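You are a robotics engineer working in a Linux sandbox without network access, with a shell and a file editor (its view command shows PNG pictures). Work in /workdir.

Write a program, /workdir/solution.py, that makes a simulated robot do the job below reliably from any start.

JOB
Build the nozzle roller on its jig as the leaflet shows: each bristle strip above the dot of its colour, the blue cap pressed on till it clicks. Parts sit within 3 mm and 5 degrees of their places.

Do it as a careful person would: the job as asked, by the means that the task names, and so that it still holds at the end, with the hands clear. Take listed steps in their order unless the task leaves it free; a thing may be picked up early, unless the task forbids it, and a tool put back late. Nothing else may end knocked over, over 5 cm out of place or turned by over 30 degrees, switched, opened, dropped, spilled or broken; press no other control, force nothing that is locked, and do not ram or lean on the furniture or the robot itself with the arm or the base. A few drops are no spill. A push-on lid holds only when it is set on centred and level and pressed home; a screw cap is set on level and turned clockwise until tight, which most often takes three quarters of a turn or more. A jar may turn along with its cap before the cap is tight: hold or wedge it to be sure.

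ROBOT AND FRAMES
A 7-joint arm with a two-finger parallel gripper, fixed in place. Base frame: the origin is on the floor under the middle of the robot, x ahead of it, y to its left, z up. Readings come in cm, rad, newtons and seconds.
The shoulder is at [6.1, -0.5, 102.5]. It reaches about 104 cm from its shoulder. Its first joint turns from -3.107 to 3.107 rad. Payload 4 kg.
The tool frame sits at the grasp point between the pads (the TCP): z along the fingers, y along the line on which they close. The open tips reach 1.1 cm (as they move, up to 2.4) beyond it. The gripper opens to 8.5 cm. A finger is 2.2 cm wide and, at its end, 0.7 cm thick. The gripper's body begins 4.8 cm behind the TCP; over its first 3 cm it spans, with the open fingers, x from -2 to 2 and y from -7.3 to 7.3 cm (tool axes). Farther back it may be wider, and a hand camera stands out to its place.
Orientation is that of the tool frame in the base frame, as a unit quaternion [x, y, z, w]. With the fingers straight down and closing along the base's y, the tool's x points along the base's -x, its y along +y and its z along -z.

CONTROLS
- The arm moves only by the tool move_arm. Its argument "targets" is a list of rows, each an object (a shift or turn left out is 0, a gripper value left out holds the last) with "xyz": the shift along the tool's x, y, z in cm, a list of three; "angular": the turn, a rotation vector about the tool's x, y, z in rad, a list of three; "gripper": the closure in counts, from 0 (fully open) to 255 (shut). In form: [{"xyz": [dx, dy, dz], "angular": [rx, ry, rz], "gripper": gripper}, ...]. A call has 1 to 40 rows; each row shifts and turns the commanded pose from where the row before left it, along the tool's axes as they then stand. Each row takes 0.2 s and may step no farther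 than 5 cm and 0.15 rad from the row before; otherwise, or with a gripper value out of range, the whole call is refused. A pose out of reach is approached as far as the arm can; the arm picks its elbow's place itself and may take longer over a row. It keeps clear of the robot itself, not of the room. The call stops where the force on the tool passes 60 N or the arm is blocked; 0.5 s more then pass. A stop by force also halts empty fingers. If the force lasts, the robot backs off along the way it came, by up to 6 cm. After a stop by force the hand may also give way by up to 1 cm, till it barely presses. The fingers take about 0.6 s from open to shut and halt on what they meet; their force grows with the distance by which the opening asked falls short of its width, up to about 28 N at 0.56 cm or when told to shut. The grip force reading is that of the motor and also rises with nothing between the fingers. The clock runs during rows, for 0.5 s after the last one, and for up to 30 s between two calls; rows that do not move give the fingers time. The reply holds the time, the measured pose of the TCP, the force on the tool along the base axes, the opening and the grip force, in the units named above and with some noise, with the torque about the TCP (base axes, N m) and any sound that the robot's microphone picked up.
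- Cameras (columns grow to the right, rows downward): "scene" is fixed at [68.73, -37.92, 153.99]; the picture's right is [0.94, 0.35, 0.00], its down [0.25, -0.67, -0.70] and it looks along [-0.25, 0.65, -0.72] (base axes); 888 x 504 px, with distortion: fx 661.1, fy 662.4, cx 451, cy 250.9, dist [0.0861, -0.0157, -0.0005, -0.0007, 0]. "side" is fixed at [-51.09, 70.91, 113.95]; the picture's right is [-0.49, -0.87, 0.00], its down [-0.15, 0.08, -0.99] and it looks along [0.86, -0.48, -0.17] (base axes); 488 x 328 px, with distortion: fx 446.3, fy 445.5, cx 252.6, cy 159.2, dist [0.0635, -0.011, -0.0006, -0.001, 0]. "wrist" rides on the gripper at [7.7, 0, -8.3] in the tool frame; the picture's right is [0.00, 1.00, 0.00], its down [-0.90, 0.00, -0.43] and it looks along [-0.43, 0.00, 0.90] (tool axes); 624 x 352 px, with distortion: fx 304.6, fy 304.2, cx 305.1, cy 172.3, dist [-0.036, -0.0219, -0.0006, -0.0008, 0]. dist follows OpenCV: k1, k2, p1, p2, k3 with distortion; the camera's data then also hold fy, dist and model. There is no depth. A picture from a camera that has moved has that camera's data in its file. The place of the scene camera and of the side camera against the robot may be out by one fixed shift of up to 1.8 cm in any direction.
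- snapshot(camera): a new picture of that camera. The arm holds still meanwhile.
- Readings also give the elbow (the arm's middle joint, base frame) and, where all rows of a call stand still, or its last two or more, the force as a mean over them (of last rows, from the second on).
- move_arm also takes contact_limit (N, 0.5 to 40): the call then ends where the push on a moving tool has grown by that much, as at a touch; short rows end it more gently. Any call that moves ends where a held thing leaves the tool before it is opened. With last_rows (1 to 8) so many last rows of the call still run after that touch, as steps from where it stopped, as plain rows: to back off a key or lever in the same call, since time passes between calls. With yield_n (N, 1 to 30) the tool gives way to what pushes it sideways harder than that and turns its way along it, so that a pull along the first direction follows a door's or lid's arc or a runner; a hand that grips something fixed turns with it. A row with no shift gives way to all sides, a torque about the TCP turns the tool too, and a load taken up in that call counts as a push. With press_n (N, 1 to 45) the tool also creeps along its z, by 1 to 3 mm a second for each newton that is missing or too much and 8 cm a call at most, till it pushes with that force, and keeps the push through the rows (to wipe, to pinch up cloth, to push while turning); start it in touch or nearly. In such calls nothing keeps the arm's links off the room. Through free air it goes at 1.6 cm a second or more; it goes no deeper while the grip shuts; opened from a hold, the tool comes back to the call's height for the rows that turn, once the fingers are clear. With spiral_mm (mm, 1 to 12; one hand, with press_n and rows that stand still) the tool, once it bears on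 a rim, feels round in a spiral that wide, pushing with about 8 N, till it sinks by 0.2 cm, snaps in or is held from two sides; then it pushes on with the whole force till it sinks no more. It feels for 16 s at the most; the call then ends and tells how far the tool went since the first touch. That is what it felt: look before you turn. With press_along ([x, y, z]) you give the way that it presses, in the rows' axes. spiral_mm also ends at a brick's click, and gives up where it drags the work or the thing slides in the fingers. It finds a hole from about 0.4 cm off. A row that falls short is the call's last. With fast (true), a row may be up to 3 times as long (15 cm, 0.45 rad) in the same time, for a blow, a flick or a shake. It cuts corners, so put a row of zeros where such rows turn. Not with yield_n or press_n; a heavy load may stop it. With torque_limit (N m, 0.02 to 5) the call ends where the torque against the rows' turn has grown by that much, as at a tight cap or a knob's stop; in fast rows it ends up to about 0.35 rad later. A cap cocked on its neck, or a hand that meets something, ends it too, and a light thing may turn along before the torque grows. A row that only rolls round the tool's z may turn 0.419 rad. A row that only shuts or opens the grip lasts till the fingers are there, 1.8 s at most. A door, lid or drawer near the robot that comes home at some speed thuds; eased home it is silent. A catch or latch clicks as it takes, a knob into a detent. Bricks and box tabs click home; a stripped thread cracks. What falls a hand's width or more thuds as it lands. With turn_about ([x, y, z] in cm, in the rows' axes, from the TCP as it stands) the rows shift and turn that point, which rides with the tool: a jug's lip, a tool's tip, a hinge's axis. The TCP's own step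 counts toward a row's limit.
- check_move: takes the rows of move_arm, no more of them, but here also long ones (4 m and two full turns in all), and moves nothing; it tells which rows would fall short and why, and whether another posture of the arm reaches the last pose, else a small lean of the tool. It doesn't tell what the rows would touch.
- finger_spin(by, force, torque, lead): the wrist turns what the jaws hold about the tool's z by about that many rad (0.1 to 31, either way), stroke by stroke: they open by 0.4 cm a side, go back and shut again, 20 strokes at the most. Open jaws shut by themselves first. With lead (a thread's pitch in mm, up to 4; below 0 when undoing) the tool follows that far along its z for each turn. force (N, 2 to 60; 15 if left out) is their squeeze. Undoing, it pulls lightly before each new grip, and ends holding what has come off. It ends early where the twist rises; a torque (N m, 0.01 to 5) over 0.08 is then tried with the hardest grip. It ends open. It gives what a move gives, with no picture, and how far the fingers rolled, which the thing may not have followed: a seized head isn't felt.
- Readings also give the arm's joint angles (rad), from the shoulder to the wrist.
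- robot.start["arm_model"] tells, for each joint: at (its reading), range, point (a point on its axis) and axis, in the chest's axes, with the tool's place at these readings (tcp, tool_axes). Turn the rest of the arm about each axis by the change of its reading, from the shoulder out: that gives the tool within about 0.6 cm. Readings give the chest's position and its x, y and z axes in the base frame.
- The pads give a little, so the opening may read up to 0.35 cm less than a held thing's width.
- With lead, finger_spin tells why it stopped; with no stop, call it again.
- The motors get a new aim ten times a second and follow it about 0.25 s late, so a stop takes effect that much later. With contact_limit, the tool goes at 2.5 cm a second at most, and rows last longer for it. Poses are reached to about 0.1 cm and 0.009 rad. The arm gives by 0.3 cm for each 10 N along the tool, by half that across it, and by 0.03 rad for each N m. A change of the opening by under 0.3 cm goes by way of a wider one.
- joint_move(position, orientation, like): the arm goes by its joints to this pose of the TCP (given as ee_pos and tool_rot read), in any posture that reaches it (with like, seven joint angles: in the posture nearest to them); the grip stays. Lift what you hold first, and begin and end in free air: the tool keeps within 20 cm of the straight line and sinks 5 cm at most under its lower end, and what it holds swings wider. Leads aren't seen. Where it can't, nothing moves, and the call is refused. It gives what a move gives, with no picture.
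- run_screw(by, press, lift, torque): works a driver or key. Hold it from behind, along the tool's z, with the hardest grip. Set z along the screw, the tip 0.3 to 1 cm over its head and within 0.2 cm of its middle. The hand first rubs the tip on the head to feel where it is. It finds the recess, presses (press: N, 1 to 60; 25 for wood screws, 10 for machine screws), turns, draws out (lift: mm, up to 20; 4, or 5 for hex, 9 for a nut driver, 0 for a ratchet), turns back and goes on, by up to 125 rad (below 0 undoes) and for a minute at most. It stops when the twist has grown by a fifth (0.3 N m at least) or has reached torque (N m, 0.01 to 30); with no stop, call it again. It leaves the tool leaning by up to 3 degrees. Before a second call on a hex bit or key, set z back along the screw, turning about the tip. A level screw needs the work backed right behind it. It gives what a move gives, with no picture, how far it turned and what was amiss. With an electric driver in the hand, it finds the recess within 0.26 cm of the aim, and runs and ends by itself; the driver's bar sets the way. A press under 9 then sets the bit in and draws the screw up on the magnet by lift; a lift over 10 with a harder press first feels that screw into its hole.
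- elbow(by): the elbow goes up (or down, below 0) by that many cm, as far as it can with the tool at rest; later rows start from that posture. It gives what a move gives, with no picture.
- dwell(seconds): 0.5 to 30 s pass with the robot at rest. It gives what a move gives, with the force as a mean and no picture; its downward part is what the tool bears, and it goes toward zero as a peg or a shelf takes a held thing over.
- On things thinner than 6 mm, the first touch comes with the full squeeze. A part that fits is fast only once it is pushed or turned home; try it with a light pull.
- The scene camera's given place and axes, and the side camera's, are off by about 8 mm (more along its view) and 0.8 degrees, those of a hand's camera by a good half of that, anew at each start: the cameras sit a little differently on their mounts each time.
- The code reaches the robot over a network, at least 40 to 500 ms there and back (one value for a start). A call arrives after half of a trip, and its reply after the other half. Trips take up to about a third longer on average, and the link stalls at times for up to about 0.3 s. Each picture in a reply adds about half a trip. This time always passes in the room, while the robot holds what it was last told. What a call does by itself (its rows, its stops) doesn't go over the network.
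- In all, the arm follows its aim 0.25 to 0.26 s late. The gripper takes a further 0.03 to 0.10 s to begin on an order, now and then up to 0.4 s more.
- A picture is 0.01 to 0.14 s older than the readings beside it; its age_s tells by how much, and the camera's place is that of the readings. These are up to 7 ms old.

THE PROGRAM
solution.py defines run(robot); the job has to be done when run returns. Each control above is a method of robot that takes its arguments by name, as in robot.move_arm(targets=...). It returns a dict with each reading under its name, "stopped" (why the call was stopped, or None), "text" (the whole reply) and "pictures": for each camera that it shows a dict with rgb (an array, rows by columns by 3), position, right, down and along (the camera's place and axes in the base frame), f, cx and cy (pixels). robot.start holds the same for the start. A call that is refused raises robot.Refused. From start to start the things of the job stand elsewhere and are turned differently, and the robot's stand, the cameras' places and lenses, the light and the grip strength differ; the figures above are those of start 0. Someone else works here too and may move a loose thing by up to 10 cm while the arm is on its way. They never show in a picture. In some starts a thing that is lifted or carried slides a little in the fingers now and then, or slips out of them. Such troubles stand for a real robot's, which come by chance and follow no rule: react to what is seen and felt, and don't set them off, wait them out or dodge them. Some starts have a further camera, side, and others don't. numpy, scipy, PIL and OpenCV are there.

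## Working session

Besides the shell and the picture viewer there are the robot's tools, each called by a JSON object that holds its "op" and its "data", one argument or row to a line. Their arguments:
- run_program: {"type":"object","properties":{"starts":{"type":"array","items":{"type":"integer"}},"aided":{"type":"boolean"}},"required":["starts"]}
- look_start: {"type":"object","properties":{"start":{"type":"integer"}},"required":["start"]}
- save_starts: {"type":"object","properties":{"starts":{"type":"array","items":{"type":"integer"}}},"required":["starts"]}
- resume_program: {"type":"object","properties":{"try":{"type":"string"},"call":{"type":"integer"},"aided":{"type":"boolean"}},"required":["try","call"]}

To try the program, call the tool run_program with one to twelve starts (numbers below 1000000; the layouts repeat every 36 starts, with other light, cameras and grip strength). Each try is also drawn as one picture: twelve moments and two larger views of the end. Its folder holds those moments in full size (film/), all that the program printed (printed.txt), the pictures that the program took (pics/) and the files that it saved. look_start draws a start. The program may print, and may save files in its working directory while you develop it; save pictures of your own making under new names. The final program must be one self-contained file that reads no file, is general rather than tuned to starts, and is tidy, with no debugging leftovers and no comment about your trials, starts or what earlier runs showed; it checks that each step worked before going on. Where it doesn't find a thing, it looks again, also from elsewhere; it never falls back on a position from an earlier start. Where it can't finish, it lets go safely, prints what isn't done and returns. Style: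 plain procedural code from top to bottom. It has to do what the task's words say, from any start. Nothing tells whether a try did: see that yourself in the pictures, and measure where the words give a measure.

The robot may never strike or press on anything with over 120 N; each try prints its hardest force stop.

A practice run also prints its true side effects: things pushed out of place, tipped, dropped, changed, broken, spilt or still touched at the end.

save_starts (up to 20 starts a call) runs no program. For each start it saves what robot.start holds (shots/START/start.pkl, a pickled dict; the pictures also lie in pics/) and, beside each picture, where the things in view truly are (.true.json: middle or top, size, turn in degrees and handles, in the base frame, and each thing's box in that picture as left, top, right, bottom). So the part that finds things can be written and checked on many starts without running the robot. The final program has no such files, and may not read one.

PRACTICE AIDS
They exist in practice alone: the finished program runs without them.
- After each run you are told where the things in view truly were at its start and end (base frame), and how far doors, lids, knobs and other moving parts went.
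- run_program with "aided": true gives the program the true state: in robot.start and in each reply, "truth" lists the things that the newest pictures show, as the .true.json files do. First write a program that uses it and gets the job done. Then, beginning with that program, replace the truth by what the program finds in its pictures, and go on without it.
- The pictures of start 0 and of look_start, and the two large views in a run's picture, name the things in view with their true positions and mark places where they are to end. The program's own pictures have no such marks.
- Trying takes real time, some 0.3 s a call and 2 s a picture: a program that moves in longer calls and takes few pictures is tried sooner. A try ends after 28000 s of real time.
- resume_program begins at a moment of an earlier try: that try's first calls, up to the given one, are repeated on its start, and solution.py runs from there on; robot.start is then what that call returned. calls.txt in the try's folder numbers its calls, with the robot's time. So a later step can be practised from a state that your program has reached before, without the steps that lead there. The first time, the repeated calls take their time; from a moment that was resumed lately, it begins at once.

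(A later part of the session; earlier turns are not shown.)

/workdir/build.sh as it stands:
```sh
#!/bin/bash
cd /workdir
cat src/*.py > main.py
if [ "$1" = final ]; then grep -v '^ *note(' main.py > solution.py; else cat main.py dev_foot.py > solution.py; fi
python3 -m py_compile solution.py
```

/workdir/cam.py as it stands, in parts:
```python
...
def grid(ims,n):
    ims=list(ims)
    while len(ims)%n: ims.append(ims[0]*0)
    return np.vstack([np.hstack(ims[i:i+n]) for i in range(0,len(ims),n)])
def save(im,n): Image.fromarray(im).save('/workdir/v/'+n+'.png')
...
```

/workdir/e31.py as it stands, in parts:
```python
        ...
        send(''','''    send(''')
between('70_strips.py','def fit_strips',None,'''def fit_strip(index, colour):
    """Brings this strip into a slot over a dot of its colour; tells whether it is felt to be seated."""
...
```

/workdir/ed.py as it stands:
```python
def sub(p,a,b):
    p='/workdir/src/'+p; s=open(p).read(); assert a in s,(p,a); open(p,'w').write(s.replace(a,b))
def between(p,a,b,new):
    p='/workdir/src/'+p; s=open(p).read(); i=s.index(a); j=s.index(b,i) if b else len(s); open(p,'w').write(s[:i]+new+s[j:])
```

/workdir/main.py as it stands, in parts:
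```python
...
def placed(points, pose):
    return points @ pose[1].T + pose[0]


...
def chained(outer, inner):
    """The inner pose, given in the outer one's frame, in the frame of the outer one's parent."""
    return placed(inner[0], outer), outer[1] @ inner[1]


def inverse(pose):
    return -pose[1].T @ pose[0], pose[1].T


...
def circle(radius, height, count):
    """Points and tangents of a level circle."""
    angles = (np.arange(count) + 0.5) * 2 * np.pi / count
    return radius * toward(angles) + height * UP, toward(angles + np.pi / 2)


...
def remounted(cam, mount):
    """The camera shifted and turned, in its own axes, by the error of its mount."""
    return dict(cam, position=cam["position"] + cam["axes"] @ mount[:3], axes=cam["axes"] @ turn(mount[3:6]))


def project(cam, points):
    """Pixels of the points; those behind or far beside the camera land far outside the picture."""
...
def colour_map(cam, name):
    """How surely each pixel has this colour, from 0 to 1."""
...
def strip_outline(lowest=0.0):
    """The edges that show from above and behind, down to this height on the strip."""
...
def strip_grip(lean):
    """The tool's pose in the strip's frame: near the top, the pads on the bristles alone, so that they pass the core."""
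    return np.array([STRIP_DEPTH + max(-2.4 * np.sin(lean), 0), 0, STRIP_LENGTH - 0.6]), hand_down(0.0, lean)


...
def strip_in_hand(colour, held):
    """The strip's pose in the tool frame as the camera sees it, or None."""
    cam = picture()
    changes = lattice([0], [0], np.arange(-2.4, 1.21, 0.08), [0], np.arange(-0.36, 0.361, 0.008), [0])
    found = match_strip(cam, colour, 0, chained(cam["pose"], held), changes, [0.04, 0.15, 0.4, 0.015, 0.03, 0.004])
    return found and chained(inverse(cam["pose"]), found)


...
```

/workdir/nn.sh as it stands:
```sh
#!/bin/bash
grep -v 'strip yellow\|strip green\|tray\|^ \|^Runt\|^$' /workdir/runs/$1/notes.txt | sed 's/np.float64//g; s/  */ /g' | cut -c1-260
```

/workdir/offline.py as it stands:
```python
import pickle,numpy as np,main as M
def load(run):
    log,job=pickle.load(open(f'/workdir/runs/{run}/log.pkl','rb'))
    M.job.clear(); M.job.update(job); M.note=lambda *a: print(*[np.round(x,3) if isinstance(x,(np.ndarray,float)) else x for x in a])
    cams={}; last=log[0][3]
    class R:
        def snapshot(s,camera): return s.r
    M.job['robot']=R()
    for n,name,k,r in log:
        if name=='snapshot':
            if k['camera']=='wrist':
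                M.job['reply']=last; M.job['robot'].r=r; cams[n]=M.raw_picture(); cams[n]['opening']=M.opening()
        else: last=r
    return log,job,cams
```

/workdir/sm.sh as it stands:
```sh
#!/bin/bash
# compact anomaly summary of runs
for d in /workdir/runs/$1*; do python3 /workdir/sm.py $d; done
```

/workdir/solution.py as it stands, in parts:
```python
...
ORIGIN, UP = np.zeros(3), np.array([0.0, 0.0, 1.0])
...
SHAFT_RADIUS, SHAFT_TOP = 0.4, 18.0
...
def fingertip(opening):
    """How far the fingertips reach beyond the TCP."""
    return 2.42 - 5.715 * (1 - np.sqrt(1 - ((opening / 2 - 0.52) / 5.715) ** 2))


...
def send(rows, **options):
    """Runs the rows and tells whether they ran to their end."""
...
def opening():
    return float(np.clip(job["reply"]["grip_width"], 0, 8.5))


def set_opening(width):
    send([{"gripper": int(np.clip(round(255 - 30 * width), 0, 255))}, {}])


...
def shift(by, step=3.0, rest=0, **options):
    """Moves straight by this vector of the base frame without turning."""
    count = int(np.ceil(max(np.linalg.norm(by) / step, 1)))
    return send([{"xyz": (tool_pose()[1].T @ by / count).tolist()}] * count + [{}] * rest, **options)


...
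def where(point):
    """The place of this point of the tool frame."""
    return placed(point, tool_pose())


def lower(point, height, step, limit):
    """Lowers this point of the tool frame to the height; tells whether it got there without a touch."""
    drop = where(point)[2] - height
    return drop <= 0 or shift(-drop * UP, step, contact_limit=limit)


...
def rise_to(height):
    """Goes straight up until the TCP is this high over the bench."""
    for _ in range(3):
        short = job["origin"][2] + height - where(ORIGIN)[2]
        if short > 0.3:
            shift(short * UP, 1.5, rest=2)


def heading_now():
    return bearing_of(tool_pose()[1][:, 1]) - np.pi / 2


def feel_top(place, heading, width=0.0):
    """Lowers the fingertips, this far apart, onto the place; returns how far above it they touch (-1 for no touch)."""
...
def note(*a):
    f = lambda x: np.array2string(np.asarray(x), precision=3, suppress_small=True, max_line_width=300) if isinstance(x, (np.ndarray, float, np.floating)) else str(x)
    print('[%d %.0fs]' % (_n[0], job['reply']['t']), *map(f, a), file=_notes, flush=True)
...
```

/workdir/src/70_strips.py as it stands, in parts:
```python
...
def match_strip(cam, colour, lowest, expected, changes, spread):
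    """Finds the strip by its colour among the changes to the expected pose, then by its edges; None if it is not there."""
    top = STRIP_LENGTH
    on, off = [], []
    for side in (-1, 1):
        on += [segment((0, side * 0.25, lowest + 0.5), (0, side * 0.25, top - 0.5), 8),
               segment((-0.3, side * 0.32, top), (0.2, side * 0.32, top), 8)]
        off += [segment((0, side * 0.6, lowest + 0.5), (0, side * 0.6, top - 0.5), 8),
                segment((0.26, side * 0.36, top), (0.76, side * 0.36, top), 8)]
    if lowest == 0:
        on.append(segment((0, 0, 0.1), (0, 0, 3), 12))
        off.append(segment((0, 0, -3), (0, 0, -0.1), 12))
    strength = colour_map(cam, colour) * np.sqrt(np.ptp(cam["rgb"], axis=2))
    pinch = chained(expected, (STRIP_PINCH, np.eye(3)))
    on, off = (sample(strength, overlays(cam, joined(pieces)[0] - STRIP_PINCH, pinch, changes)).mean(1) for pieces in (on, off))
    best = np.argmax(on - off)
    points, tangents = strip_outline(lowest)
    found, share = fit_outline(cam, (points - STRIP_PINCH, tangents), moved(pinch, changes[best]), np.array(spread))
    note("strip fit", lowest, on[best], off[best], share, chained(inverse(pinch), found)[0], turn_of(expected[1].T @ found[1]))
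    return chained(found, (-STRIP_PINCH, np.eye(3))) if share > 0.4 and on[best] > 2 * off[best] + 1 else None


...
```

{"op": "run_program", "data": {
  "starts": [7,15,28,35,43,79]
}}

```text
start 7: the program ran to its end; ended at 472 s after 240 calls; force stops 0; side effects: none; picture: runs/018_start7/film.png
truly, at the start (base frame, cm): yellow bristle strip middle [44.9, 34.3, 78.5], turned -45.0 degrees; green bristle strip middle [52.0, 41.4, 78.5], turned -45.0 degrees; yellow bristle strip middle [55.5, 44.9, 78.5], turned -45.0 degrees; green bristle strip middle [48.4, 37.8, 78.5], turned -45.0 degrees; red thread guard middle [52.9, 18.0, 72.4], turned -114.0 degrees; white toothed pulley middle [45.4, 26.0, 72.6], turned -111.0 degrees; sealed bearing middle [55.3, 52.7, 72.4], turned -40.0 degrees; blue bearing cap middle [60.9, 25.0, 72.9], turned -65.0 degrees; red belt middle [22.6, 53.0, 74.1], turned -45.0 degrees
truly, at the end (base frame, cm): yellow bristle strip middle [61.4, 34.7, 80.1], turned 136.0 degrees; green bristle strip middle [61.5, 31.8, 80.2], turned -135.0 degrees; yellow bristle strip middle [64.4, 31.7, 80.1], turned -45.0 degrees; green bristle strip middle [64.4, 34.7, 80.2], turned 45.0 degrees; red thread guard middle [63.0, 33.2, 86.6], turned -139.0 degrees; white toothed pulley middle [62.9, 33.3, 87.7], turned -117.0 degrees; sealed bearing middle [62.9, 33.3, 88.7], turned -45.0 degrees; blue bearing cap middle [62.9, 33.2, 89.4], turned -25.0 degrees; leaflet middle [71.6, 50.8, 86.8], turned -49.0 degrees; red scrap tray middle [37.3, 48.7, 73.2], turned -45.0 degrees; electric cross screwdriver middle [41.6, 68.5, 87.9], turned -45.0 degrees; way bar (green end pushed in: it drives in; red: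 o middle [42.0, 68.9, 82.8], slid to -0.5 (shut -0.5, open 0.5); electric cross screwdriver shaft middle [41.6, 68.5, 77.5], turned to 0.0 degrees (shut 0.0, open 360.0)
truly, parts that move: way bar (green end pushed in: it drives in; red: o slides from -5 (shut) to 5 (open) mm: -5 at the start, -5 to -5 on the way, -5 at the end; electric cross screwdriver shaft turns from 0 (shut) to 360 (open) degrees: 0 at the start, 0 to 0 on the way, 0 at the end

start 15: the program ran to its end; ended at 485 s after 261 calls; force stops 0; side effects: none; picture: runs/018_start15/film.png
truly, at the start (base frame, cm): yellow bristle strip middle [41.4, 37.8, 78.5], turned -45.0 degrees; green bristle strip middle [48.4, 44.9, 78.5], turned -45.0 degrees; yellow bristle strip middle [52.0, 48.4, 78.5], turned -45.0 degrees; green bristle strip middle [44.9, 41.4, 78.5], turned -45.0 degrees; red thread guard middle [48.1, 28.3, 72.4], turned -82.0 degrees; white toothed pulley middle [71.2, 39.0, 72.6], turned 135.0 degrees; sealed bearing middle [56.9, 13.5, 72.4], turned 57.0 degrees; blue bearing cap middle [73.1, 30.7, 72.9], turned 180.0 degrees; red belt middle [19.0, 56.5, 74.1], turned -45.0 degrees
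truly, at the end (base frame, cm): yellow bristle strip middle [57.9, 38.2, 80.2], turned 135.0 degrees; green bristle strip middle [57.9, 35.3, 80.1], turned -135.0 degrees; yellow bristle strip middle [60.8, 35.3, 80.2], turned -45.0 degrees; green bristle strip middle [60.9, 38.2, 80.2], turned 45.0 degrees; red thread guard middle [59.4, 36.8, 86.6], turned -87.0 degrees; white toothed pulley middle [59.4, 36.8, 87.7], turned 141.0 degrees; sealed bearing middle [59.4, 36.8, 88.7], turned 73.0 degrees; blue bearing cap middle [59.4, 36.8, 89.4], turned -166.0 degrees; leaflet middle [73.6, 51.4, 86.8], turned -45.0 degrees; red scrap tray middle [33.8, 52.2, 73.2], turned -45.0 degrees; electric cross screwdriver middle [38.1, 72.1, 87.9], turned -45.0 degrees; way bar (green end pushed in: it drives in; red: o middle [38.4, 72.4, 82.8], slid to -0.5 (shut -0.5, open 0.5); electric cross screwdriver shaft middle [38.1, 72.0, 77.5], turned to 0.0 degrees (shut 0.0, open 360.0)
truly, parts that move: way bar (green end pushed in: it drives in; red: o slides from -5 (shut) to 5 (open) mm: -5 at the start, -5 to -5 on the way, -5 at the end; electric cross screwdriver shaft turns from 0 (shut) to 360 (open) degrees: 0 at the start, 0 to 0 on the way, 0 at the end

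start 28: the program ran to its end; ended at 489 s after 240 calls; force stops 0; side effects: none; picture: runs/018_start28/film.png
truly, at the start (base frame, cm): yellow bristle strip middle [37.8, 20.2, 78.5], turned -45.0 degrees; green bristle strip middle [44.9, 27.2, 78.5], turned -45.0 degrees; yellow bristle strip middle [48.4, 30.8, 78.5], turned -45.0 degrees; green bristle strip middle [41.4, 23.7, 78.5], turned -45.0 degrees; red thread guard middle [59.7, -0.6, 72.4], turned 174.0 degrees; white toothed pulley middle [56.1, 31.9, 72.6], turned -89.0 degrees; sealed bearing middle [48.1, 24.1, 72.4], turned 26.0 degrees; blue bearing cap middle [66.8, 3.5, 72.9], turned 71.0 degrees; electric cross screwdriver middle [34.6, 54.4, 87.9], turned -45.0 degrees
truly, at the end (base frame, cm): yellow bristle strip middle [54.4, 20.6, 80.2], turned 135.0 degrees; green bristle strip middle [54.4, 17.6, 80.1], turned -136.0 degrees; yellow bristle strip middle [57.3, 17.6, 80.2], turned -45.0 degrees; green bristle strip middle [57.4, 20.5, 80.2], turned 45.0 degrees; red thread guard middle [55.8, 19.1, 86.6], turned -176.0 degrees; white toothed pulley middle [55.8, 19.1, 87.7], turned -67.0 degrees; blue bearing cap middle [55.9, 19.1, 89.4], turned 91.0 degrees; leaflet middle [68.9, 33.7, 86.8], turned -44.0 degrees; red scrap tray middle [30.3, 34.5, 73.2], turned -45.0 degrees; electric cross screwdriver middle [34.6, 54.4, 87.9], turned -45.0 degrees; way bar (green end pushed in: it drives in; red: o middle [34.9, 54.7, 82.8], slid to -0.5 (shut -0.5, open 0.5); electric cross screwdriver shaft middle [34.5, 54.3, 77.5], turned to 0.0 degrees (shut 0.0, open 360.0)
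truly, parts that move: way bar (green end pushed in: it drives in; red: o slides from -5 (shut) to 5 (open) mm: -5 at the start, -5 to -5 on the way, -5 at the end; electric cross screwdriver shaft turns from 0 (shut) to 360 (open) degrees: 0 at the start, 0 to 0 on the way, 0 at the end

start 35: the program ran to its end; ended at 540 s after 255 calls; force stops 0; side effects: none; picture: runs/018_start35/film.png
truly, at the start (base frame, cm): yellow bristle strip middle [62.6, 11.7, 78.5], turned -135.0 degrees; green bristle strip middle [69.6, 4.6, 78.5], turned -135.0 degrees; yellow bristle strip middle [73.2, 1.1, 78.5], turned -135.0 degrees; green bristle strip middle [66.1, 8.1, 78.5], turned -135.0 degrees; red thread guard middle [67.3, -14.6, 72.4], turned -35.0 degrees; white toothed pulley middle [47.1, 2.7, 72.6], turned 74.0 degrees; sealed bearing middle [57.2, 4.7, 72.4], turned 111.0 degrees; blue bearing cap middle [57.4, -16.6, 72.9], turned -144.0 degrees
truly, at the end (base frame, cm): yellow bristle strip middle [63.0, -4.8, 80.2], turned 45.0 degrees; green bristle strip middle [60.0, -4.9, 80.1], turned 136.0 degrees; yellow bristle strip middle [60.0, -7.8, 80.2], turned -135.0 degrees; green bristle strip middle [63.0, -7.8, 80.2], turned -45.0 degrees; red thread guard middle [61.5, -6.4, 86.6], turned 19.0 degrees; white toothed pulley middle [61.6, -6.4, 87.7], turned 127.0 degrees; sealed bearing middle [61.5, -6.3, 88.7], turned 140.0 degrees; blue bearing cap middle [61.5, -6.4, 89.4], turned -99.0 degrees; leaflet middle [76.1, -20.5, 86.8], turned -135.0 degrees; red scrap tray middle [76.9, 19.2, 73.2], turned -135.0 degrees; electric cross screwdriver middle [96.8, 14.9, 87.9], turned -135.0 degrees; way bar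 (green end pushed in: it drives in; red: o middle [97.1, 14.6, 82.8], slid to -0.5 (shut -0.5, open 0.5); electric cross screwdriver shaft middle [96.8, 15.0, 77.5], turned to 0.0 degrees (shut 0.0, open 360.0)
truly, parts that move: way bar (green end pushed in: it drives in; red: o slides from -5 (shut) to 5 (open) mm: -5 at the start, -5 to -5 on the way, -5 at the end; electric cross screwdriver shaft turns from 0 (shut) to 360 (open) degrees: 0 at the start, 0 to 0 on the way, 0 at the end

start 43: the program ran to its end; ended at 527 s after 251 calls; force stops 0; side effects: none; picture: runs/018_start43/film.png
truly, at the start (base frame, cm): yellow bristle strip middle [44.9, 34.3, 78.5], turned -45.0 degrees; green bristle strip middle [52.0, 41.4, 78.5], turned -45.0 degrees; yellow bristle strip middle [55.5, 44.9, 78.5], turned -45.0 degrees; green bristle strip middle [48.4, 37.8, 78.5], turned -45.0 degrees; red thread guard middle [52.9, 18.0, 72.4], turned -114.0 degrees; white toothed pulley middle [45.4, 26.0, 72.6], turned -111.0 degrees; sealed bearing middle [55.3, 52.7, 72.4], turned -40.0 degrees; blue bearing cap middle [60.9, 25.0, 72.9], turned -65.0 degrees
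truly, at the end (base frame, cm): yellow bristle strip middle [64.4, 31.7, 80.2], turned -45.0 degrees; green bristle strip middle [64.4, 34.7, 80.2], turned 45.0 degrees; yellow bristle strip middle [61.4, 34.7, 80.2], turned 135.0 degrees; green bristle strip middle [61.4, 31.8, 80.1], turned -135.0 degrees; red thread guard middle [62.9, 33.2, 86.6], turned -70.0 degrees; white toothed pulley middle [63.0, 33.2, 87.7], turned -114.0 degrees; sealed bearing middle [63.0, 33.2, 88.7], turned -44.0 degrees; blue bearing cap middle [62.9, 33.3, 89.6], turned -40.0 degrees; leaflet middle [71.6, 50.8, 86.8], turned -49.0 degrees; red scrap tray middle [37.3, 48.7, 73.2], turned -45.0 degrees; electric cross screwdriver middle [41.6, 68.5, 87.9], turned -45.0 degrees; way bar (green end pushed in: it drives in; red: o middle [42.0, 68.9, 82.8], slid to -0.5 (shut -0.5, open 0.5); electric cross screwdriver shaft middle [41.6, 68.5, 77.5], turned to 0.0 degrees (shut 0.0, open 360.0)
truly, parts that move: way bar (green end pushed in: it drives in; red: o slides from -5 (shut) to 5 (open) mm: -5 at the start, -5 to -5 on the way, -5 at the end; electric cross screwdriver shaft turns from 0 (shut) to 360 (open) degrees: 0 at the start, 0 to 0 on the way, 0 at the end

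start 79: the program ran to its end; ended at 482 s after 238 calls; force stops 0; side effects: none; picture: runs/018_start79/film.png
truly, at the start (base frame, cm): yellow bristle strip middle [44.9, 34.3, 78.5], turned -45.0 degrees; green bristle strip middle [52.0, 41.4, 78.5], turned -45.0 degrees; yellow bristle strip middle [55.5, 44.9, 78.5], turned -45.0 degrees; green bristle strip middle [48.4, 37.8, 78.5], turned -45.0 degrees; red thread guard middle [52.9, 18.0, 72.4], turned -114.0 degrees; white toothed pulley middle [45.4, 26.0, 72.6], turned -111.0 degrees; sealed bearing middle [55.3, 52.7, 72.4], turned -40.0 degrees; blue bearing cap middle [60.9, 25.0, 72.9], turned -65.0 degrees; red belt middle [22.6, 53.0, 74.1], turned -45.0 degrees
truly, at the end (base frame, cm): yellow bristle strip middle [61.4, 34.7, 80.2], turned 134.0 degrees; green bristle strip middle [61.5, 31.8, 80.2], turned -136.0 degrees; yellow bristle strip middle [64.5, 31.8, 80.2], turned -45.0 degrees; green bristle strip middle [64.4, 34.8, 80.2], turned 46.0 degrees; red thread guard middle [62.9, 33.3, 86.6], turned -139.0 degrees; white toothed pulley middle [62.9, 33.2, 87.7], turned -116.0 degrees; sealed bearing middle [62.9, 33.2, 88.7], turned -45.0 degrees; blue bearing cap middle [62.9, 33.2, 89.4], turned -25.0 degrees; leaflet middle [71.6, 50.8, 86.8], turned -49.0 degrees; red scrap tray middle [37.3, 48.7, 73.2], turned -45.0 degrees; electric cross screwdriver middle [41.6, 68.5, 87.9], turned -45.0 degrees; way bar (green end pushed in: it drives in; red: o middle [42.0, 68.9, 82.8], slid to -0.5 (shut -0.5, open 0.5); electric cross screwdriver shaft middle [41.6, 68.5, 77.5], turned to 0.0 degrees (shut 0.0, open 360.0)
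truly, parts that move: way bar (green end pushed in: it drives in; red: o slides from -5 (shut) to 5 (open) mm: -5 at the start, -5 to -5 on the way, -5 at the end; electric cross screwdriver shaft turns from 0 (shut) to 360 (open) degrees: 0 at the start, 0 to 0 on the way, 0 at the end
```

```bash
cd /workdir && ./sm.sh 018
```

```text
018_start15 482s z [72.08, 72.01] felt [-0.07, -0.01, -0.02, -0.03, -0.0, 0.01, -0.04, -0.03, 0.14, -0.02]
  60 strip fit 0 10.057 0.155 0.875 [0.018 0.023 0.242] [ 0.001 -0.004 -0. ]
  66 slid 4.953 [0.1, 1.5, 0.7] 0.4
  117 depth 0.217 [-0.05 0.001 -0.217] [ 0.71 -0.704 0.2 ]
  125 depth 0.19 [-0.029 -0.047 -0.19 ] [-0.07 -0.071 1.2 ]
  134 slid 4.882 [2.5, 2.2, -0.7] 0.42
  156 discs 4 {'guard': (1.0, [-14.0, 2.0, 0.0]), 'pulley': (0.99, [9.9, -6.8, 0.0]), 'bearing': (0.9, [-18.0, -14.6, 0.0]), 'cap': (1.0, [5.3, -13.9, 0.0])
  222 depth 0.151 [-0.033 -0.007 -0.151] [0.702 0.085 0.1 ]
  223 spiral [ 0.065 -0.025 -1.721]
  250 spiral [ 0.087 0.009 -1.42 ]
018_start28 486s z [71.89, 72.0] felt [0.12, -0.01, -0.01, -0.03, -0.0, -0.01, 0.02, 0.01, 0.16, 0.01]
  134 discs 4 {'guard': (1.0, [-11.2, -16.7, 0.0]), 'pulley': (1.0, [9.1, 8.9, 0.0]), 'bearing': (0.68, [-2.0, 9.0, 0.0]), 'cap': (1.0, [-3.3, -18.7, 0.0])}
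  150 depth 0.252 [ 0.021 0.022 -0.252] [-0.41 0.11 0.5 ]
  151 spiral [-0.066 -0.011 -3.922]
  191 disc fit bearing 0.63 0.75 [-0.229 0.017 -0. ] [-0. 0. 0.]
  199 disc fit bearing 0.965 0.479 [-0.01 0.045 0.004] [ 0. -0.004 0. ]
018_start35 537s z [71.9, 71.98] felt [0.08, 0.01, -0.01, -0.01, 0.01, 0.04, 0.03, 0.01, 0.15, 0.03]
  109 strip fit 0 5.869 0.025 0.821 [ 0.005 -0.003 0.305] [0.001 0.007 0. ]
  140 gripped 4.19 [-0.1, -0.2, 1.1] [ 0.027 -0.023 0.012]
  165 gripped 0.01 [-0.4, -0.5, 0.6] [-0.098 0.145 0.09 ]
  205 disc fit bearing 0.868 0.958 [ 0.293 -0.008 -0.001] [ 0. 0. -0.]
018_start43 522s z [71.94, 71.96] felt [0.02, 0.02, 0.01, 0.01, 0.02, 0.04, 0.03, 0.03, 0.17, 0.14, 0.13, 0.12]
  107 strip fit 0 7.049 0.474 0.857 [-0.007 0.091 -0.131] [ 0.001 -0.018 -0.001]
  118 slid 6.433 [-0.3, -0.2, 1.4] 0.41
  143 discs 5 {'guard': (0.99, [-17.9, -3.7, 0.0]), 'pulley': (1.0, [-17.4, 7.2, 0.0]), 'bearing': (1.0, [8.3, 19.1, 0.0]), 'cap': (1.0, [-7.1, -4.4, 0.0])}
  197 disc fit bearing 0.864 0.917 [0.245 0.074 0.001] [-0. -0. -0.]
  210 depth 0.148 [-0.012 0.062 -0.148] [ 1.385 -0.146 2.2 ]
  211 spiral [ 0.089 0.035 -1.708]
  247 press 25 0.133 [-6.0, -4.0, 25.6]
  248 press 40 0.123 [-9.2, -6.6, 39.5]
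018_start7 469s z [72.01, 72.0] felt [-0.01, -0.02, -0.03, -0.03, -0.03, 0.01, -0.0, -0.01, 0.14, -0.01]
  136 discs 5 {'guard': (0.99, [-17.9, -3.7, 0.0]), 'pulley': (1.0, [-17.5, 7.3, 0.0]), 'bearing': (1.0, [8.3, 19.1, 0.0]), 'cap': (1.0, [-7.2, -4.4, 0.0])}
  177 depth 0.228 [ 0.018 0.046 -0.228] [-0.495 -0.354 0.8 ]
  178 spiral [-0.009 0.026 -2.898]
018_start79 480s z [72.01, 71.98] felt [-0.03, -0.01, -0.0, -0.01, -0.01, -0.0, 0.03, 0.03, 0.16, 0.02]
  85 strip fit 0 6.748 0.128 0.679 [-0.005 -0.007 0.144] [ 0.004 -0.016 -0. ]
  134 discs 4 {'guard': (0.91, [-17.9, -3.7, 0.0]), 'pulley': (1.0, [-17.4, 7.2, 0.0]), 'bearing': (0.99, [8.4, 19.1, 0.0]), 'cap': (1.0, [-7.1, -4.4, 0.0])
  221 disc fit cap 0.846 0.476 [ 0.049 -0.005 -0.021] [0. 0.006 0. ]
```

```bash
cd /workdir && ./nn.sh 018_start43 | tail -12; ./nn.sh 018_start15 | tail -9;  python3 - <<'EOF'
import pickle,numpy as np
for s in (43,):
    log,job=pickle.load(open(f'runs/018_start{s}/log.pkl','rb'))
    for n,name,k,r in log[-17:]:
        if name!='snapshot': print(n,len(k.get('targets',[])),{a:b for a,b in k.items() if a!='targets'},np.round(r['ee_pos']-job['origin'],2),r['ft_force'],r['grip_width'],r.get('heard'),(r['stopped'] or '')[:40])
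    for n,name,k,r in log:
        if r.get('heard'): print(r['text'][-420:])
EOF
```

```text
[220 465s] plan cap [-7.11 -4.435 0. ] ((2.0505565202865075), ((0.8726646259971648), (0.08726646259971647), 4.4399999999999995))
[223 476s] disc fit cap 0.806 0.929 [-0.097 0.036 -0.002] [ 0. -0. -0.]
[223 476s] disc fit cap 0.803 0.952 [ 0.143 -0.021 -0.003] [ 0. -0. -0.]
[228 485s] gripped 3.09 [-0.4, -1.0, 0.1] [ 0.03 -0.017 0.112]
[231 491s] disc fit cap 0.888 0.643 [ 0.041 0.082 -0.042] [ 0. 0.008 -0. ]
[236 500s] depth 1.283 [ 0.062 0.038 -1.283] [ 0.523 -0.792 -0.5 ]
[237 502s] slid 0.107 [-1.0, 0.0, 5.2] 3.09
[238 502s] HEARD snap
[245 515s] felt [ 0.043 -0.029 0.173] [-0.3, -0.5, 0.7]
[246 517s] press 15 0.143 [-3.7, -3.3, 14.9]
[247 520s] press 25 0.133 [-6.0, -4.0, 25.6]
[248 522s] press 40 0.123 [-9.2, -6.6, 39.5]
[236 440s] disc fit cap 0.504 0.571 [ 0.075 0.021 -0. ] [ 0. -0. -0.]
[241 448s] gripped 3.03 [-1.2, -0.7, 0.5] [-0.061 0.036 0.075]
[244 454s] disc fit cap 0.877 0.81 [ 0.15 -0.039 -0.072] [ 0. -0.002 0. ]
[249 461s] depth 0.912 [ 0.031 0.001 -0.912] [0.778 0.071 3.7 ]
[250 469s] spiral [ 0.087 0.009 -1.42 ]
[251 470s] slid 0.07 [-0.7, -0.3, 1.6] 3.03
[258 480s] felt [ 0.027 -0.055 0.137] [-0.6, -0.8, 0.0]
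[259 480s] HEARD snap
[259 482s] press 15 -0.023 [-1.6, -1.1, 15.6]
235 2 {'contact_limit': 3} [-0.07 -0.19 20.9 ] [0.1, 0.6, -0.1] 3.09 None 
236 10 {'contact_limit': 5} [-0.   -0.19 19.44] [0.9, 0.3, -0.5] 3.09 None 
237 5 {'contact_limit': 6} [-0.04 -0.23 19.33] [-1.0, 0.0, 5.2] 3.09 None 
238 2 {} [-0.05 -0.23 19.33] [0.5, -0.8, -0.8] 4.64 snap 
239 5 {} [-0.08 -0.22 22.14] [2.1, 0.4, 1.1] 4.64 None 
240 3 {} [-0.07 -0.2  22.42] [-0.2, 0.2, 1.2] 4.64 None 
241 2 {} [-0.08 -0.21 22.44] [0.2, 0.3, 0.2] 0.0 None 
242 4 {} [-2.000e-02 -6.000e-02  2.274e+01] [0.3, 0.2, 0.1] 0.0 None 
243 5 {'contact_limit': 5} [ 6.000e-02 -1.000e-02  2.119e+01] [0.2, 0.7, 0.3] 0.0 None 
244 2 {'contact_limit': 4} [ 6.000e-02 -2.000e-02  2.115e+01] [0.0, 0.3, 0.6] 0.0 None 
245 11 {'contact_limit': 3} [ 0.05 -0.03 20.87] [-0.3, -0.5, 0.7] 0.0 None stopped in row 7: the force on the tool 
246 8 {'press_n': 15} [ 0.05 -0.04 20.84] [-3.7, -3.3, 14.9] 0.0 None 
247 8 {'press_n': 25} [ 0.06 -0.03 20.83] [-6.0, -4.0, 25.6] 0.0 None 
248 8 {'press_n': 40} [ 0.07 -0.03 20.82] [-9.2, -6.6, 39.5] 0.0 None 
249 4 {} [ 9.000e-02 -1.000e-02  2.083e+01] [-5.7, -5.0, 21.9] 0.0 None 
250 4 {} [ 0.13  0.1  20.88] [-0.4, -0.4, 0.4] 0.0 None 
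251 4 {} [ 0.12  0.13 22.63] [0.9, 1.0, -0.9] 0.0 None 
ot: [-0.609, 0.792, 0.028, 0.036]
ft_force: [0.5, -0.8, -0.8]
mean force: [0.04, -0.03, 0.4]
moment: [0.01, 0.01, 0.0]
grip_width: 4.64
grasp_force: 0.0
joint angles: [0.513, 0.902, 0.054, 0.873, -0.113, 1.309, -2.286]
elbow: [35.31, 15.76, 128.63]
joints allow a turn about the tool's z of: [0.873, -5.76]
chest position: [-0.01, 0.03, 102.47]
chest axes: [[1.0, 0.0, 0.0], [0.0, 1.0, 0.0], [0.0, 0.0, 1.0]]
heard: snap
```

```bash
cd /workdir && ./build.sh && cat >> solution.py <<'EOF'

def fit_strips(): pass
_pc=press_cap
def press_cap(top):
    tip=fingertip(0)*UP
    for step in (0.2,0.3,0.4,0.6):
        if 'snap' in job['heard']: break
        shift(top+1.2*UP-where(tip),1.0,rest=2); lower(tip,top[2]-0.6,step,3); note('! tap',step,where(tip)[2]-top[2],job['heard'])
    note('! felt',feel_top(top,heading_now()))
    for f in (4,8,14):
        rise_to(SHAFT_TOP+4.5); set_opening(4.6)
        shift(top+1.0*UP-where(ORIGIN),1.0,rest=2); send([{"gripper":255},{},{}]); z=where(ORIGIN)[2]
        ok=shift(0.9*UP,0.08,contact_limit=f); note('! pull',f,ok,where(ORIGIN)[2]-z,job['reply']['ft_force'],opening())
        shift((z-where(ORIGIN)[2])*UP,0.1,contact_limit=3); set_opening(4.6)
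    note('! felt',feel_top(top,heading_now()))
EOF
```

```text
(no output)
```

{"op": "run_program", "data": {
  "starts": [2,4]
}}

```text
start 2: the program ran to its end; ended at 360 s after 183 calls; force stops 0; side effects: none; picture: runs/019_start2/film.png
truly, at the start (base frame, cm): yellow bristle strip middle [46.0, -12.5, 78.5], turned -90.0 degrees; green bristle strip middle [56.0, -12.5, 78.5], turned -90.0 degrees; yellow bristle strip middle [61.0, -12.5, 78.5], turned -90.0 degrees; green bristle strip middle [51.0, -12.5, 78.5], turned -90.0 degrees; red thread guard middle [46.6, -41.0, 72.4], turned 92.0 degrees; white toothed pulley middle [47.3, -25.1, 72.6], turned 67.0 degrees; sealed bearing middle [54.7, -6.9, 72.4], turned -153.0 degrees; blue bearing cap middle [41.5, -27.5, 72.9], turned -40.0 degrees
truly, at the end (base frame, cm): yellow bristle strip middle [46.0, -12.5, 78.5], turned -90.0 degrees; green bristle strip middle [56.0, -12.5, 78.5], turned -90.0 degrees; yellow bristle strip middle [61.0, -12.5, 78.5], turned -90.0 degrees; green bristle strip middle [51.0, -12.5, 78.5], turned -90.0 degrees; red thread guard middle [58.0, -26.0, 86.6], turned 77.0 degrees; white toothed pulley middle [58.0, -26.0, 87.7], turned 32.0 degrees; sealed bearing middle [58.0, -26.0, 88.7], turned 142.0 degrees; blue bearing cap middle [58.0, -26.0, 89.6], turned -61.0 degrees; leaflet middle [72.4, -15.3, 86.8], turned -91.0 degrees; red scrap tray middle [50.8, 3.0, 73.2], turned -90.0 degrees; electric cross screwdriver middle [67.9, 14.0, 87.9], turned -90.0 degrees; way bar (green end pushed in: it drives in; red: o middle [68.4, 14.0, 82.8], slid to -0.5 (shut -0.5, open 0.5); electric cross screwdriver shaft middle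 [67.8, 14.0, 77.5], turned to 0.0 degrees (shut 0.0, open 360.0)
truly, parts that move: way bar (green end pushed in: it drives in; red: o slides from -5 (shut) to 5 (open) mm: -5 at the start, -5 to -5 on the way, -5 at the end; electric cross screwdriver shaft turns from 0 (shut) to 360 (open) degrees: 0 at the start, 0 to 0 on the way, 0 at the end

start 4: the program ran to its end; ended at 356 s after 187 calls; force stops 0; side effects: none; picture: runs/019_start4/film.png
truly, at the start (base frame, cm): yellow bristle strip middle [44.9, 34.3, 78.5], turned -45.0 degrees; green bristle strip middle [52.0, 41.4, 78.5], turned -45.0 degrees; yellow bristle strip middle [55.5, 44.9, 78.5], turned -45.0 degrees; green bristle strip middle [48.4, 37.8, 78.5], turned -45.0 degrees; red thread guard middle [53.9, 24.6, 72.4], turned 64.0 degrees; white toothed pulley middle [65.7, 42.3, 72.6], turned 1.0 degrees; sealed bearing middle [64.7, 11.5, 72.4], turned 70.0 degrees; blue bearing cap middle [68.8, 21.8, 72.9], turned 62.0 degrees
truly, at the end (base frame, cm): yellow bristle strip middle [44.9, 34.3, 78.5], turned -45.0 degrees; green bristle strip middle [52.0, 41.4, 78.5], turned -45.0 degrees; yellow bristle strip middle [55.5, 44.9, 78.5], turned -45.0 degrees; green bristle strip middle [48.4, 37.8, 78.5], turned -45.0 degrees; red thread guard middle [63.0, 33.3, 86.6], turned 104.0 degrees; white toothed pulley middle [62.9, 33.3, 87.7], turned 26.0 degrees; sealed bearing middle [62.9, 33.3, 88.7], turned 110.0 degrees; blue bearing cap middle [63.0, 33.3, 89.6], turned 75.0 degrees; leaflet middle [74.9, 47.6, 86.8], turned -47.0 degrees; red scrap tray middle [37.3, 48.7, 73.2], turned -45.0 degrees; electric cross screwdriver middle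 [41.6, 68.5, 87.9], turned -45.0 degrees; way bar (green end pushed in: it drives in; red: o middle [42.0, 68.9, 82.8], slid to -0.5 (shut -0.5, open 0.5); electric cross screwdriver shaft middle [41.6, 68.5, 77.5], turned to 0.0 degrees (shut 0.0, open 360.0)
truly, parts that move: way bar (green end pushed in: it drives in; red: o slides from -5 (shut) to 5 (open) mm: -5 at the start, -5 to -5 on the way, -5 at the end; electric cross screwdriver shaft turns from 0 (shut) to 360 (open) degrees: 0 at the start, 0 to 0 on the way, 0 at the end
```

```bash
cd /workdir && ./sm.sh 019
```

```text
019_start2 358s z [72.01, 71.99] felt [-0.03, 0.01, 0.04, 0.01, 0.14, 0.17, 0.18]
  41 discs 4 {'guard': (1.0, [-11.3, -14.9, 0.0]), 'pulley': (1.0, [-10.7, 1.0, 0.0]), 'bearing': (0.78, [-3.2, 19.1, 0.0]), 'cap': (1.0, [-16.3, -1.3, 0.0
  119 disc fit cap 0.813 0.857 [ 0.109 0.217 -0.002] [ 0. -0. -0.]
  132 depth 0.87 [ 0.012 -0.053 -0.87 ] [0.789 1.033 1.7 ]
  133 spiral [ 0.03 -0.022 -1.43 ]
  143 ! tap 0.2 0.167 
  145 ! tap 0.3 0.147 
  147 ! tap 0.4 0.167 
  149 ! tap 0.6 0.167 
  155 ! felt 0.167
  160 ! pull 4 False 0. [-0.3, 0.7, -0.1] 3.08
  167 ! pull 8 False 0. [1.7, -2.1, 0.2] 3.05
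  174 ! pull 14 True 0.01 [1.1, -4.4, -8.2] 3.04
  182 ! felt 0.177
019_start4 354s z [71.94, 71.99] felt [0.05, 0.0, 0.0, 0.02, 0.15, 0.15, 0.12]
  43 discs 5 {'guard': (0.67, [-12.5, 0.3, 0.0]), 'pulley': (0.97, [8.3, 4.5, 0.0]), 'bearing': (0.98, [-14.0, -16.6, 0.0]), 'cap': (1.0, [-4.0, -12.2, 0.0
  51 gripped 4.2 [0.3, 0.1, -0.2] [-0.031 0.032 0.075]
  85 spiral [ 0.004 0.044 -2.872]
  98 disc fit bearing 0.914 0.979 [ 0.291 0.046 -0.001] [-0. 0. -0.]
  132 disc fit cap 0.88 0.429 [-0.039 -0.01 -0.028] [ 0. -0.001 -0. ]
  147 ! tap 0.2 0.163 
  149 ! tap 0.3 0.143 
  151 ! tap 0.4 0.153 
  153 ! tap 0.6 0.173 snap 
  159 ! felt 0.153
  164 ! pull 4 False 0. [-3.0, -1.1, -0.2] 3.05
  171 ! pull 8 False 0. [0.0, 2.5, -0.1] 3.05
  178 HEARD pop
  178 ! pull 14 True 0.94 [-0.2, -0.6, 0.6] 3.04
```

```bash
cd /workdir && python3 - <<'EOF'
import pickle,numpy as np
log,job=pickle.load(open(f'runs/019_start2/log.pkl','rb'))
for n,name,k,r in log:
    if r.get('heard') or 131<=n<=141 or n in (160,167,174,175,176): print(n,len(k.get('targets',[])),{a:b for a,b in k.items() if a not in('targets','press_along')},np.round(r['ee_pos']-job['origin'],2).tolist(),r['ft_force'],r['moment'],r['grip_width'],r.get('heard'),(r['stopped'] or '')[:100])
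print(log[133][3]['text'][:400])
EOF
```

```text
131 2 {'contact_limit': 3} [0.1, 0.03, 20.66] [0.3, -0.5, 0.5] [-0.01, 0.02, -0.01] 3.03 None 
132 9 {'contact_limit': 5} [0.07, 0.11, 19.64] [-1.2, -0.5, 1.7] [-0.01, 0.01, -0.03] 3.03 None stopped in row 9: the force on the tool changed by as much as was asked; the commanded pose now lies
133 3 {'press_n': 8, 'spiral_mm': 3} [0.03, 0.1, 19.08] [-1.0, -0.9, 1.5] [-0.05, 0.03, 0.01] 3.03 None stopped in row 3: it sank and bears again, or is held from two sides; the commanded pose is now the 
134 4 {'contact_limit': 6} [0.06, 0.08, 19.08] [-1.3, 0.2, 0.5] [-0.03, 0.02, -0.01] 3.03 None stopped in row 4: the force on the tool changed by as much as was asked; the commanded pose now lies
135 2 {} [0.06, 0.08, 19.08] [0.1, 0.9, -1.0] [0.01, -0.01, 0.01] 4.62 None 
136 5 {} [0.1, 0.08, 22.46] [-0.4, 0.5, 0.1] [-0.03, -0.01, 0.04] 4.62 None 
137 2 {} [0.09, 0.08, 22.43] [0.5, 0.1, -0.5] [0.03, -0.02, 0.02] 0.01 None 
138 4 {} [0.02, -0.08, 22.78] [0.4, 0.2, -0.2] [0.0, 0.0, -0.02] 0.01 None 
139 5 {'contact_limit': 5} [-0.02, 0.08, 21.26] [0.1, -0.6, 0.1] [-0.02, 0.0, -0.01] 0.01 None 
140 2 {'contact_limit': 4} [0.01, 0.05, 21.18] [-0.2, 0.5, -0.4] [0.05, 0.03, -0.04] 0.01 None 
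141 11 {'contact_limit': 3} [0.01, -0.06, 20.83] [-0.8, -0.6, 0.5] [0.03, -0.01, -0.01] 0.01 None stopped in row 5: the force on the tool changed by as much as was asked; the commanded pose now lies
156 4 {} [0.15, -0.08, 22.4] [0.1, 0.1, -0.3] [0.02, -0.02, 0.02] 0.01 snap 
160 12 {'contact_limit': 4} [0.03, 0.0, 19.53] [-0.3, 0.7, -0.1] [-0.02, 0.01, 0.02] 3.08 None stopped in row 6: the force on the tool changed by as much as was asked; the commanded pose now lies
167 12 {'contact_limit': 8} [0.11, -0.03, 19.34] [1.7, -2.1, 0.2] [-0.19, 0.07, 0.06] 3.05 None stopped in row 7: the force on the tool changed by as much as was asked; the commanded pose now lies
174 12 {'contact_limit': 14} [0.07, -0.01, 19.55] [1.1, -4.4, -8.2] [-0.03, -0.15, 0.08] 3.04 None 
175 1 {'contact_limit': 3} [0.07, -0.02, 19.55] [1.0, -3.8, -8.8] [0.04, -0.11, 0.07] 3.04 None 
176 2 {} [0.07, -0.02, 19.55] [-0.2, -0.1, 0.1] [0.02, 0.02, -0.03] 4.65 None 
t: 277.1
ee_pos: [57.99, -25.97, 91.07]
tool_rot: [0.966, -0.26, 0.001, 0.001]
ft_force: [-1.0, -0.9, 1.5]
mean force: [-1.43, -0.98, 5.14]
moment: [-0.05, 0.03, 0.01]
grip_width: 3.03
grasp_force: 27.3
joint angles: [-0.675, 0.794, -0.435, 1.176, 0.326, 1.232, -0.276]
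elbow: [29.06, -19.21, 132.03]
joints allow a turn about the tool's z of: [3.491, -3.665]
the tool went since the first touch: [-0
```

```bash
cd /workdir && ./nn.sh 018_start15 | sed -n '/take 1/,/discs/p' | grep -v bench | cut -c1-130; ./nn.sh 018_start35 | sed -n '/take 3/,/discs/p' | grep -v bench| cut -c1-130
```

```text
[50 102s] take 1 yellow [0. 0. 0.] [(4.4), (3.1), (1.5), (5.3)]
[53 110s] strip fit 3.6 10.582 0.075 0.74 [-0.084 0.006 -0.001] [-0.004 0. -0.001]
[57 117s] gripped 0.4 [0.1, -0.1, -0.2] [-0.005 0.044 0.074]
[60 124s] strip fit 0 10.057 0.155 0.875 [0.018 0.023 0.242] [ 0.001 -0.004 -0. ]
[65 131s] depth 1.361 [-0.008 -0.034 -1.361] [-0.212 -0.071 0.1 ]
[66 135s] slid 4.953 [0.1, 1.5, 0.7] 0.4
[68 139s] slid 0.227 [-1.4, 1.3, 0.9] 0.4
[75 149s] felt [ 0.05 0.102 -0.023] [0.8, -0.5, 1.0]
[75 149s] take 2 green [ 0. -0.105 0. ] [(14.1), (12.6), (2.1), (6.0)]
[78 155s] strip fit 3.6 6.543 0.038 0.9 [-0.02 0.029 -0.001] [-0. 0. -0.]
[82 161s] gripped 0.44 [-0.8, -0.1, 0.5] [ 0.028 0.036 -0.016]
[86 175s] strip fit 0 6.083 0.226 0.804 [0.007 0.069 0.019] [-0.001 -0.003 0. ]
[91 182s] depth 1.234 [ 0.023 0.025 -1.234] [-0.14 -0.425 -0.4 ]
[92 188s] slid 0.021 [0.6, -0.5, 1.1] 0.38
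[99 199s] felt [-0.019 -0.019 -0.033] [-0.2, -0.5, 0.0]
[99 199s] take 3 green [0. 0. 0.] [(9.3), (7.9), (5.1), (9.1)]
[103 211s] strip fit 3.6 6.518 0.093 0.86 [0.052 0.059 0.001] [0.003 0. 0.003]
[107 218s] gripped 0.47 [0.3, 0.2, 0.1] [ 0.034 -0.086 0.002]
[110 225s] strip fit 0 6.092 0.156 0.804 [ 0.014 -0.04 -0.189] [ 0.001 -0.01 -0. ]
[112 227s] strip fit 0 6.118 0.188 0.804 [ 0.012 0.032 -0.007] [ 0.001 -0.001 -0. ]
[117 233s] depth 0.217 [-0.05 0.001 -0.217] [ 0.71 -0.704 0.2 ]
[120 235s] strip fit 0 6.21 0.106 0.768 [-0.002 -0.002 -0.171] [ 0.002 -0.002 0. ]
[125 242s] depth 0.19 [-0.029 -0.047 -0.19 ] [-0.07 -0.071 1.2 ]
[128 244s] strip fit 0 5.962 0.092 0.786 [ 0.014 -0.042 -0.03 ] [ 0. 0.012 -0. ]
[133 252s] depth 1.29 [-0.038 0.036 -1.29 ] [-1.628 0.489 0.9 ]
[134 256s] slid 4.882 [2.5, 2.2, -0.7] 0.42
[136 260s] slid 0.045 [2.1, 3.9, 4.5] 0.42
[144 272s] felt [-0.042 0.012 -0.003] [-0.6, -0.3, 0.3]
[156 296s] discs 4 {'guard': (1.0, [-14.0, 2.0, 0.0]), 'pulley': (0.99, [9.9, -6.8, 0.0]), 'bearing': (0.9, [-18.0, -14.6, 0.0]), 
[97 217s] take 3 green [0. 0. 0.] [(8.1), (6.6), (12.5), (17.1)]
[100 224s] strip fit 3.6 6.715 0.031 0.9 [ 0.106 0.051 -0.001] [-0.005 0. -0. ]
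[104 232s] gripped 0.38 [0.0, 0.2, 0.0] [ 0.001 -0.038 -0.028]
[107 241s] strip fit 0 6.034 0.191 0.911 [-0.015 -0.042 -0.164] [-0.002 -0.013 0. ]
[109 243s] strip fit 0 5.869 0.025 0.821 [ 0.005 -0.003 0.305] [0.001 0.007 0. ]
[114 252s] depth 1.363 [-0.071 0.058 -1.363] [ 1.133 -1.413 -0.1 ]
[115 258s] slid 0.129 [0.1, 2.8, 4.5] 0.38
[123 272s] felt [-0.002 -0.074 0.015] [0.9, -0.2, 1.5]
[132 291s] discs 3 {'guard': (1.0, [9.9, -1.7, 0.0]), 'pulley': (1.0, [-16.7, -3.8, 0.0]), 'bearing': (0.95, [-10.9, 4.8, 0.0]), '
```

```bash
cd /workdir && cat > u27.py <<'EOF'
from offline import *
import cam as C, cv2
ims=[]
for run,lst in (('018_start35',((107,'green',0),(109,'green',0))),('018_start15',((60,'yellow',0),(110,'green',0),(128,'green',0)))):
    log,job,cams=load(run)
    for n,col,lean in lst:
        c=M.remounted(cams[n],job['mount']); M.picture=lambda: c
        held=M.inverse(M.strip_grip(lean))
        h=M.strip_in_hand(col,held); pose=M.chained(c['pose'],h)
        u,v=np.round(M.project(c,M.placed(np.array([0.3,0,11.9]),M.chained(c['pose'],held)))).astype(int)
        s=6; im=np.clip(c['rgb']*1.3,0,255).astype(np.uint8)[v-25:v+30,u-20:u+20]
        im=cv2.resize(im,None,fx=s,fy=s,interpolation=cv2.INTER_CUBIC)
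        for p in M.project(c,M.placed(M.strip_outline()[0],pose)):
            cv2.circle(im,(int((p[0]-u+20.5)*s),int((p[1]-v+25.5)*s)),1,(255,0,255),-1)
        ims.append(im)
C.save(C.grid(ims,5),'a')
EOF
rm -f v/a.png; python3 u27.py
```

```text
strip fit 0 6.0557113 0.21011734 0.893 [-0.02  -0.042 -0.173] [-0.002 -0.012  0.   ]
strip fit 0 5.7086544 0.14888905 0.875 [ 0.001 -0.043  0.097] [-0.002 -0.004  0.   ]
strip fit 0 10.010465 0.06763599 0.893 [0.017 0.019 0.086] [ 0.001  0.    -0.   ]
strip fit 0 6.1183543 0.11483025 0.821 [-0.003 -0.041 -0.325] [ 0.001 -0.005 -0.   ]
strip fit 0 5.9758167 0.1200737 0.839 [ 0.013 -0.048 -0.133] [0.003 0.003 0.   ]
```

View /workdir/v/a.png

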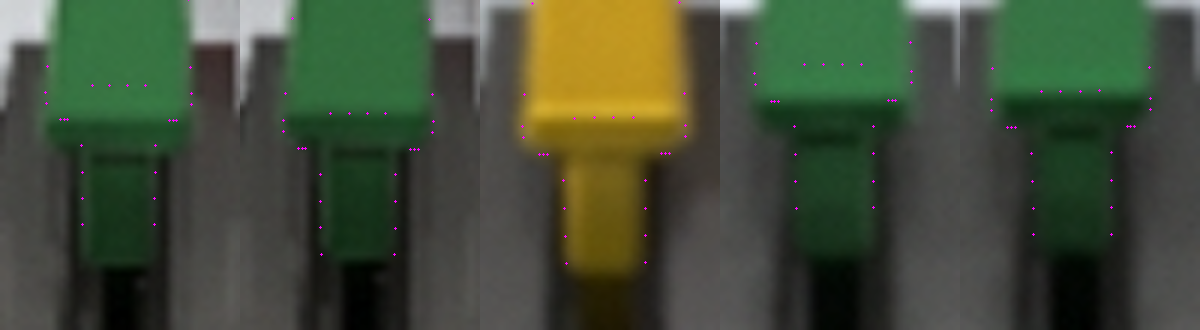

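```bash
cd /workdir && cat > u28.py <<'EOF'
from offline import *
import glob,re,sys
rows=[]
for d in sorted(sum((glob.glob(f'runs/{p}*') for p in sys.argv[1:]),[])):
    run=d[5:]; log,job,cams=load(run); out=[]
    for l in open(d+'/notes.txt'):
        m=re.match(r'\[(\d+) \d+s\] take \d (\w+) \[(.*?)\]',l)
        if m: col=m[2]; lean=-float(m[3].split()[1])
        m=re.match(r'\[(\d+) \d+s\] strip fit 0 ',l)
        if m:
            c=M.remounted(cams[int(m[1])],job['mount']); M.picture=lambda: c
            got=[]; M.note=lambda *a: got.append(a)
            h=M.strip_in_hand(col,M.inverse(M.strip_grip(lean)))
            a=got[0]; out.append(f"{col[0]}{a[5][2]:.2f}/{a[6][1]*1000:.0f}"+('' if h else 'X')); rows.append((a[2],a[3],a[4],a[5][2],a[6][1]))
    print(run,' '.join(out))
rows=np.array(rows); print('min on',rows[:,0].min(),'max off/on',(rows[:,1]/rows[:,0]).max(),'min share',rows[:,2].min(),'z',np.median(rows[:,3]),rows[:,3].std())
EOF
python3 - <<'EOF'
from ed import *
sub('70_strips.py','strength = colour_map(cam, colour) * np.sqrt(np.ptp(cam["rgb"], axis=2))','strength = colour_map(cam, colour) * np.ptp(cam["rgb"], axis=2) / (cam["rgb"].max(2) + 1)')
sub('70_strips.py','on[best] > 2 * off[best] + 1','on[best] > 2 * off[best] + 0.1')
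EOF
./build.sh; python3 u28.py 012 015 018
```

```text
012_start0 y0.19/-5 y-0.07/9 g0.12/-12 g-0.03/-2
012_start24 y-0.03/-3 y-0.05/-2 g-0.25/-25 g-0.21/-23
012_start30 y-0.00/3 y-0.04/3 g-0.28/13 g-0.03/2
015_start1 y0.18/-7 y-0.05/-0 y-0.07/-0 g0.04/-8 g0.15/-4
015_start11 y-0.12/-1 y0.02/-1 g0.18/-0 g-0.06/6
015_start15 y0.17/-6 y-0.13/4 g0.13/-8 g0.14/-8 g-0.03/4
015_start24 y-0.28/-13 y0.05/-3 y-0.14/-10 g0.06/-4 g-0.11/1
015_start28 y-0.13/5 y-0.05/5 g-0.05/17 g0.02/3
015_start7 
018_start15 y-0.00/-1 y0.09/0 g-0.11/-11 g-0.32/-5 g-0.10/3 g-0.05/0 g-0.13/3
018_start28 y-0.12/5 y0.10/1 g-0.05/-6 g-0.51/-2
018_start35 y0.23/-2 y-0.27/9 g0.12/-3 g0.11/-3 g0.10/-4
018_start43 y-0.01/-5 y0.15/-14 g0.11/-8 g0.04/-9 g-0.02/-8
018_start7 y-0.32/-5 y-0.18/-7 g0.21/-14 g0.17/-3
018_start79 y0.22/-14 y0.06/-7 g0.07/-15 g0.12/-7
min on 0.43315714597702026 max off/on 0.05384798492156181 min share 0.6428571428571429 z -0.025342329126601726 0.15192638257418428
```

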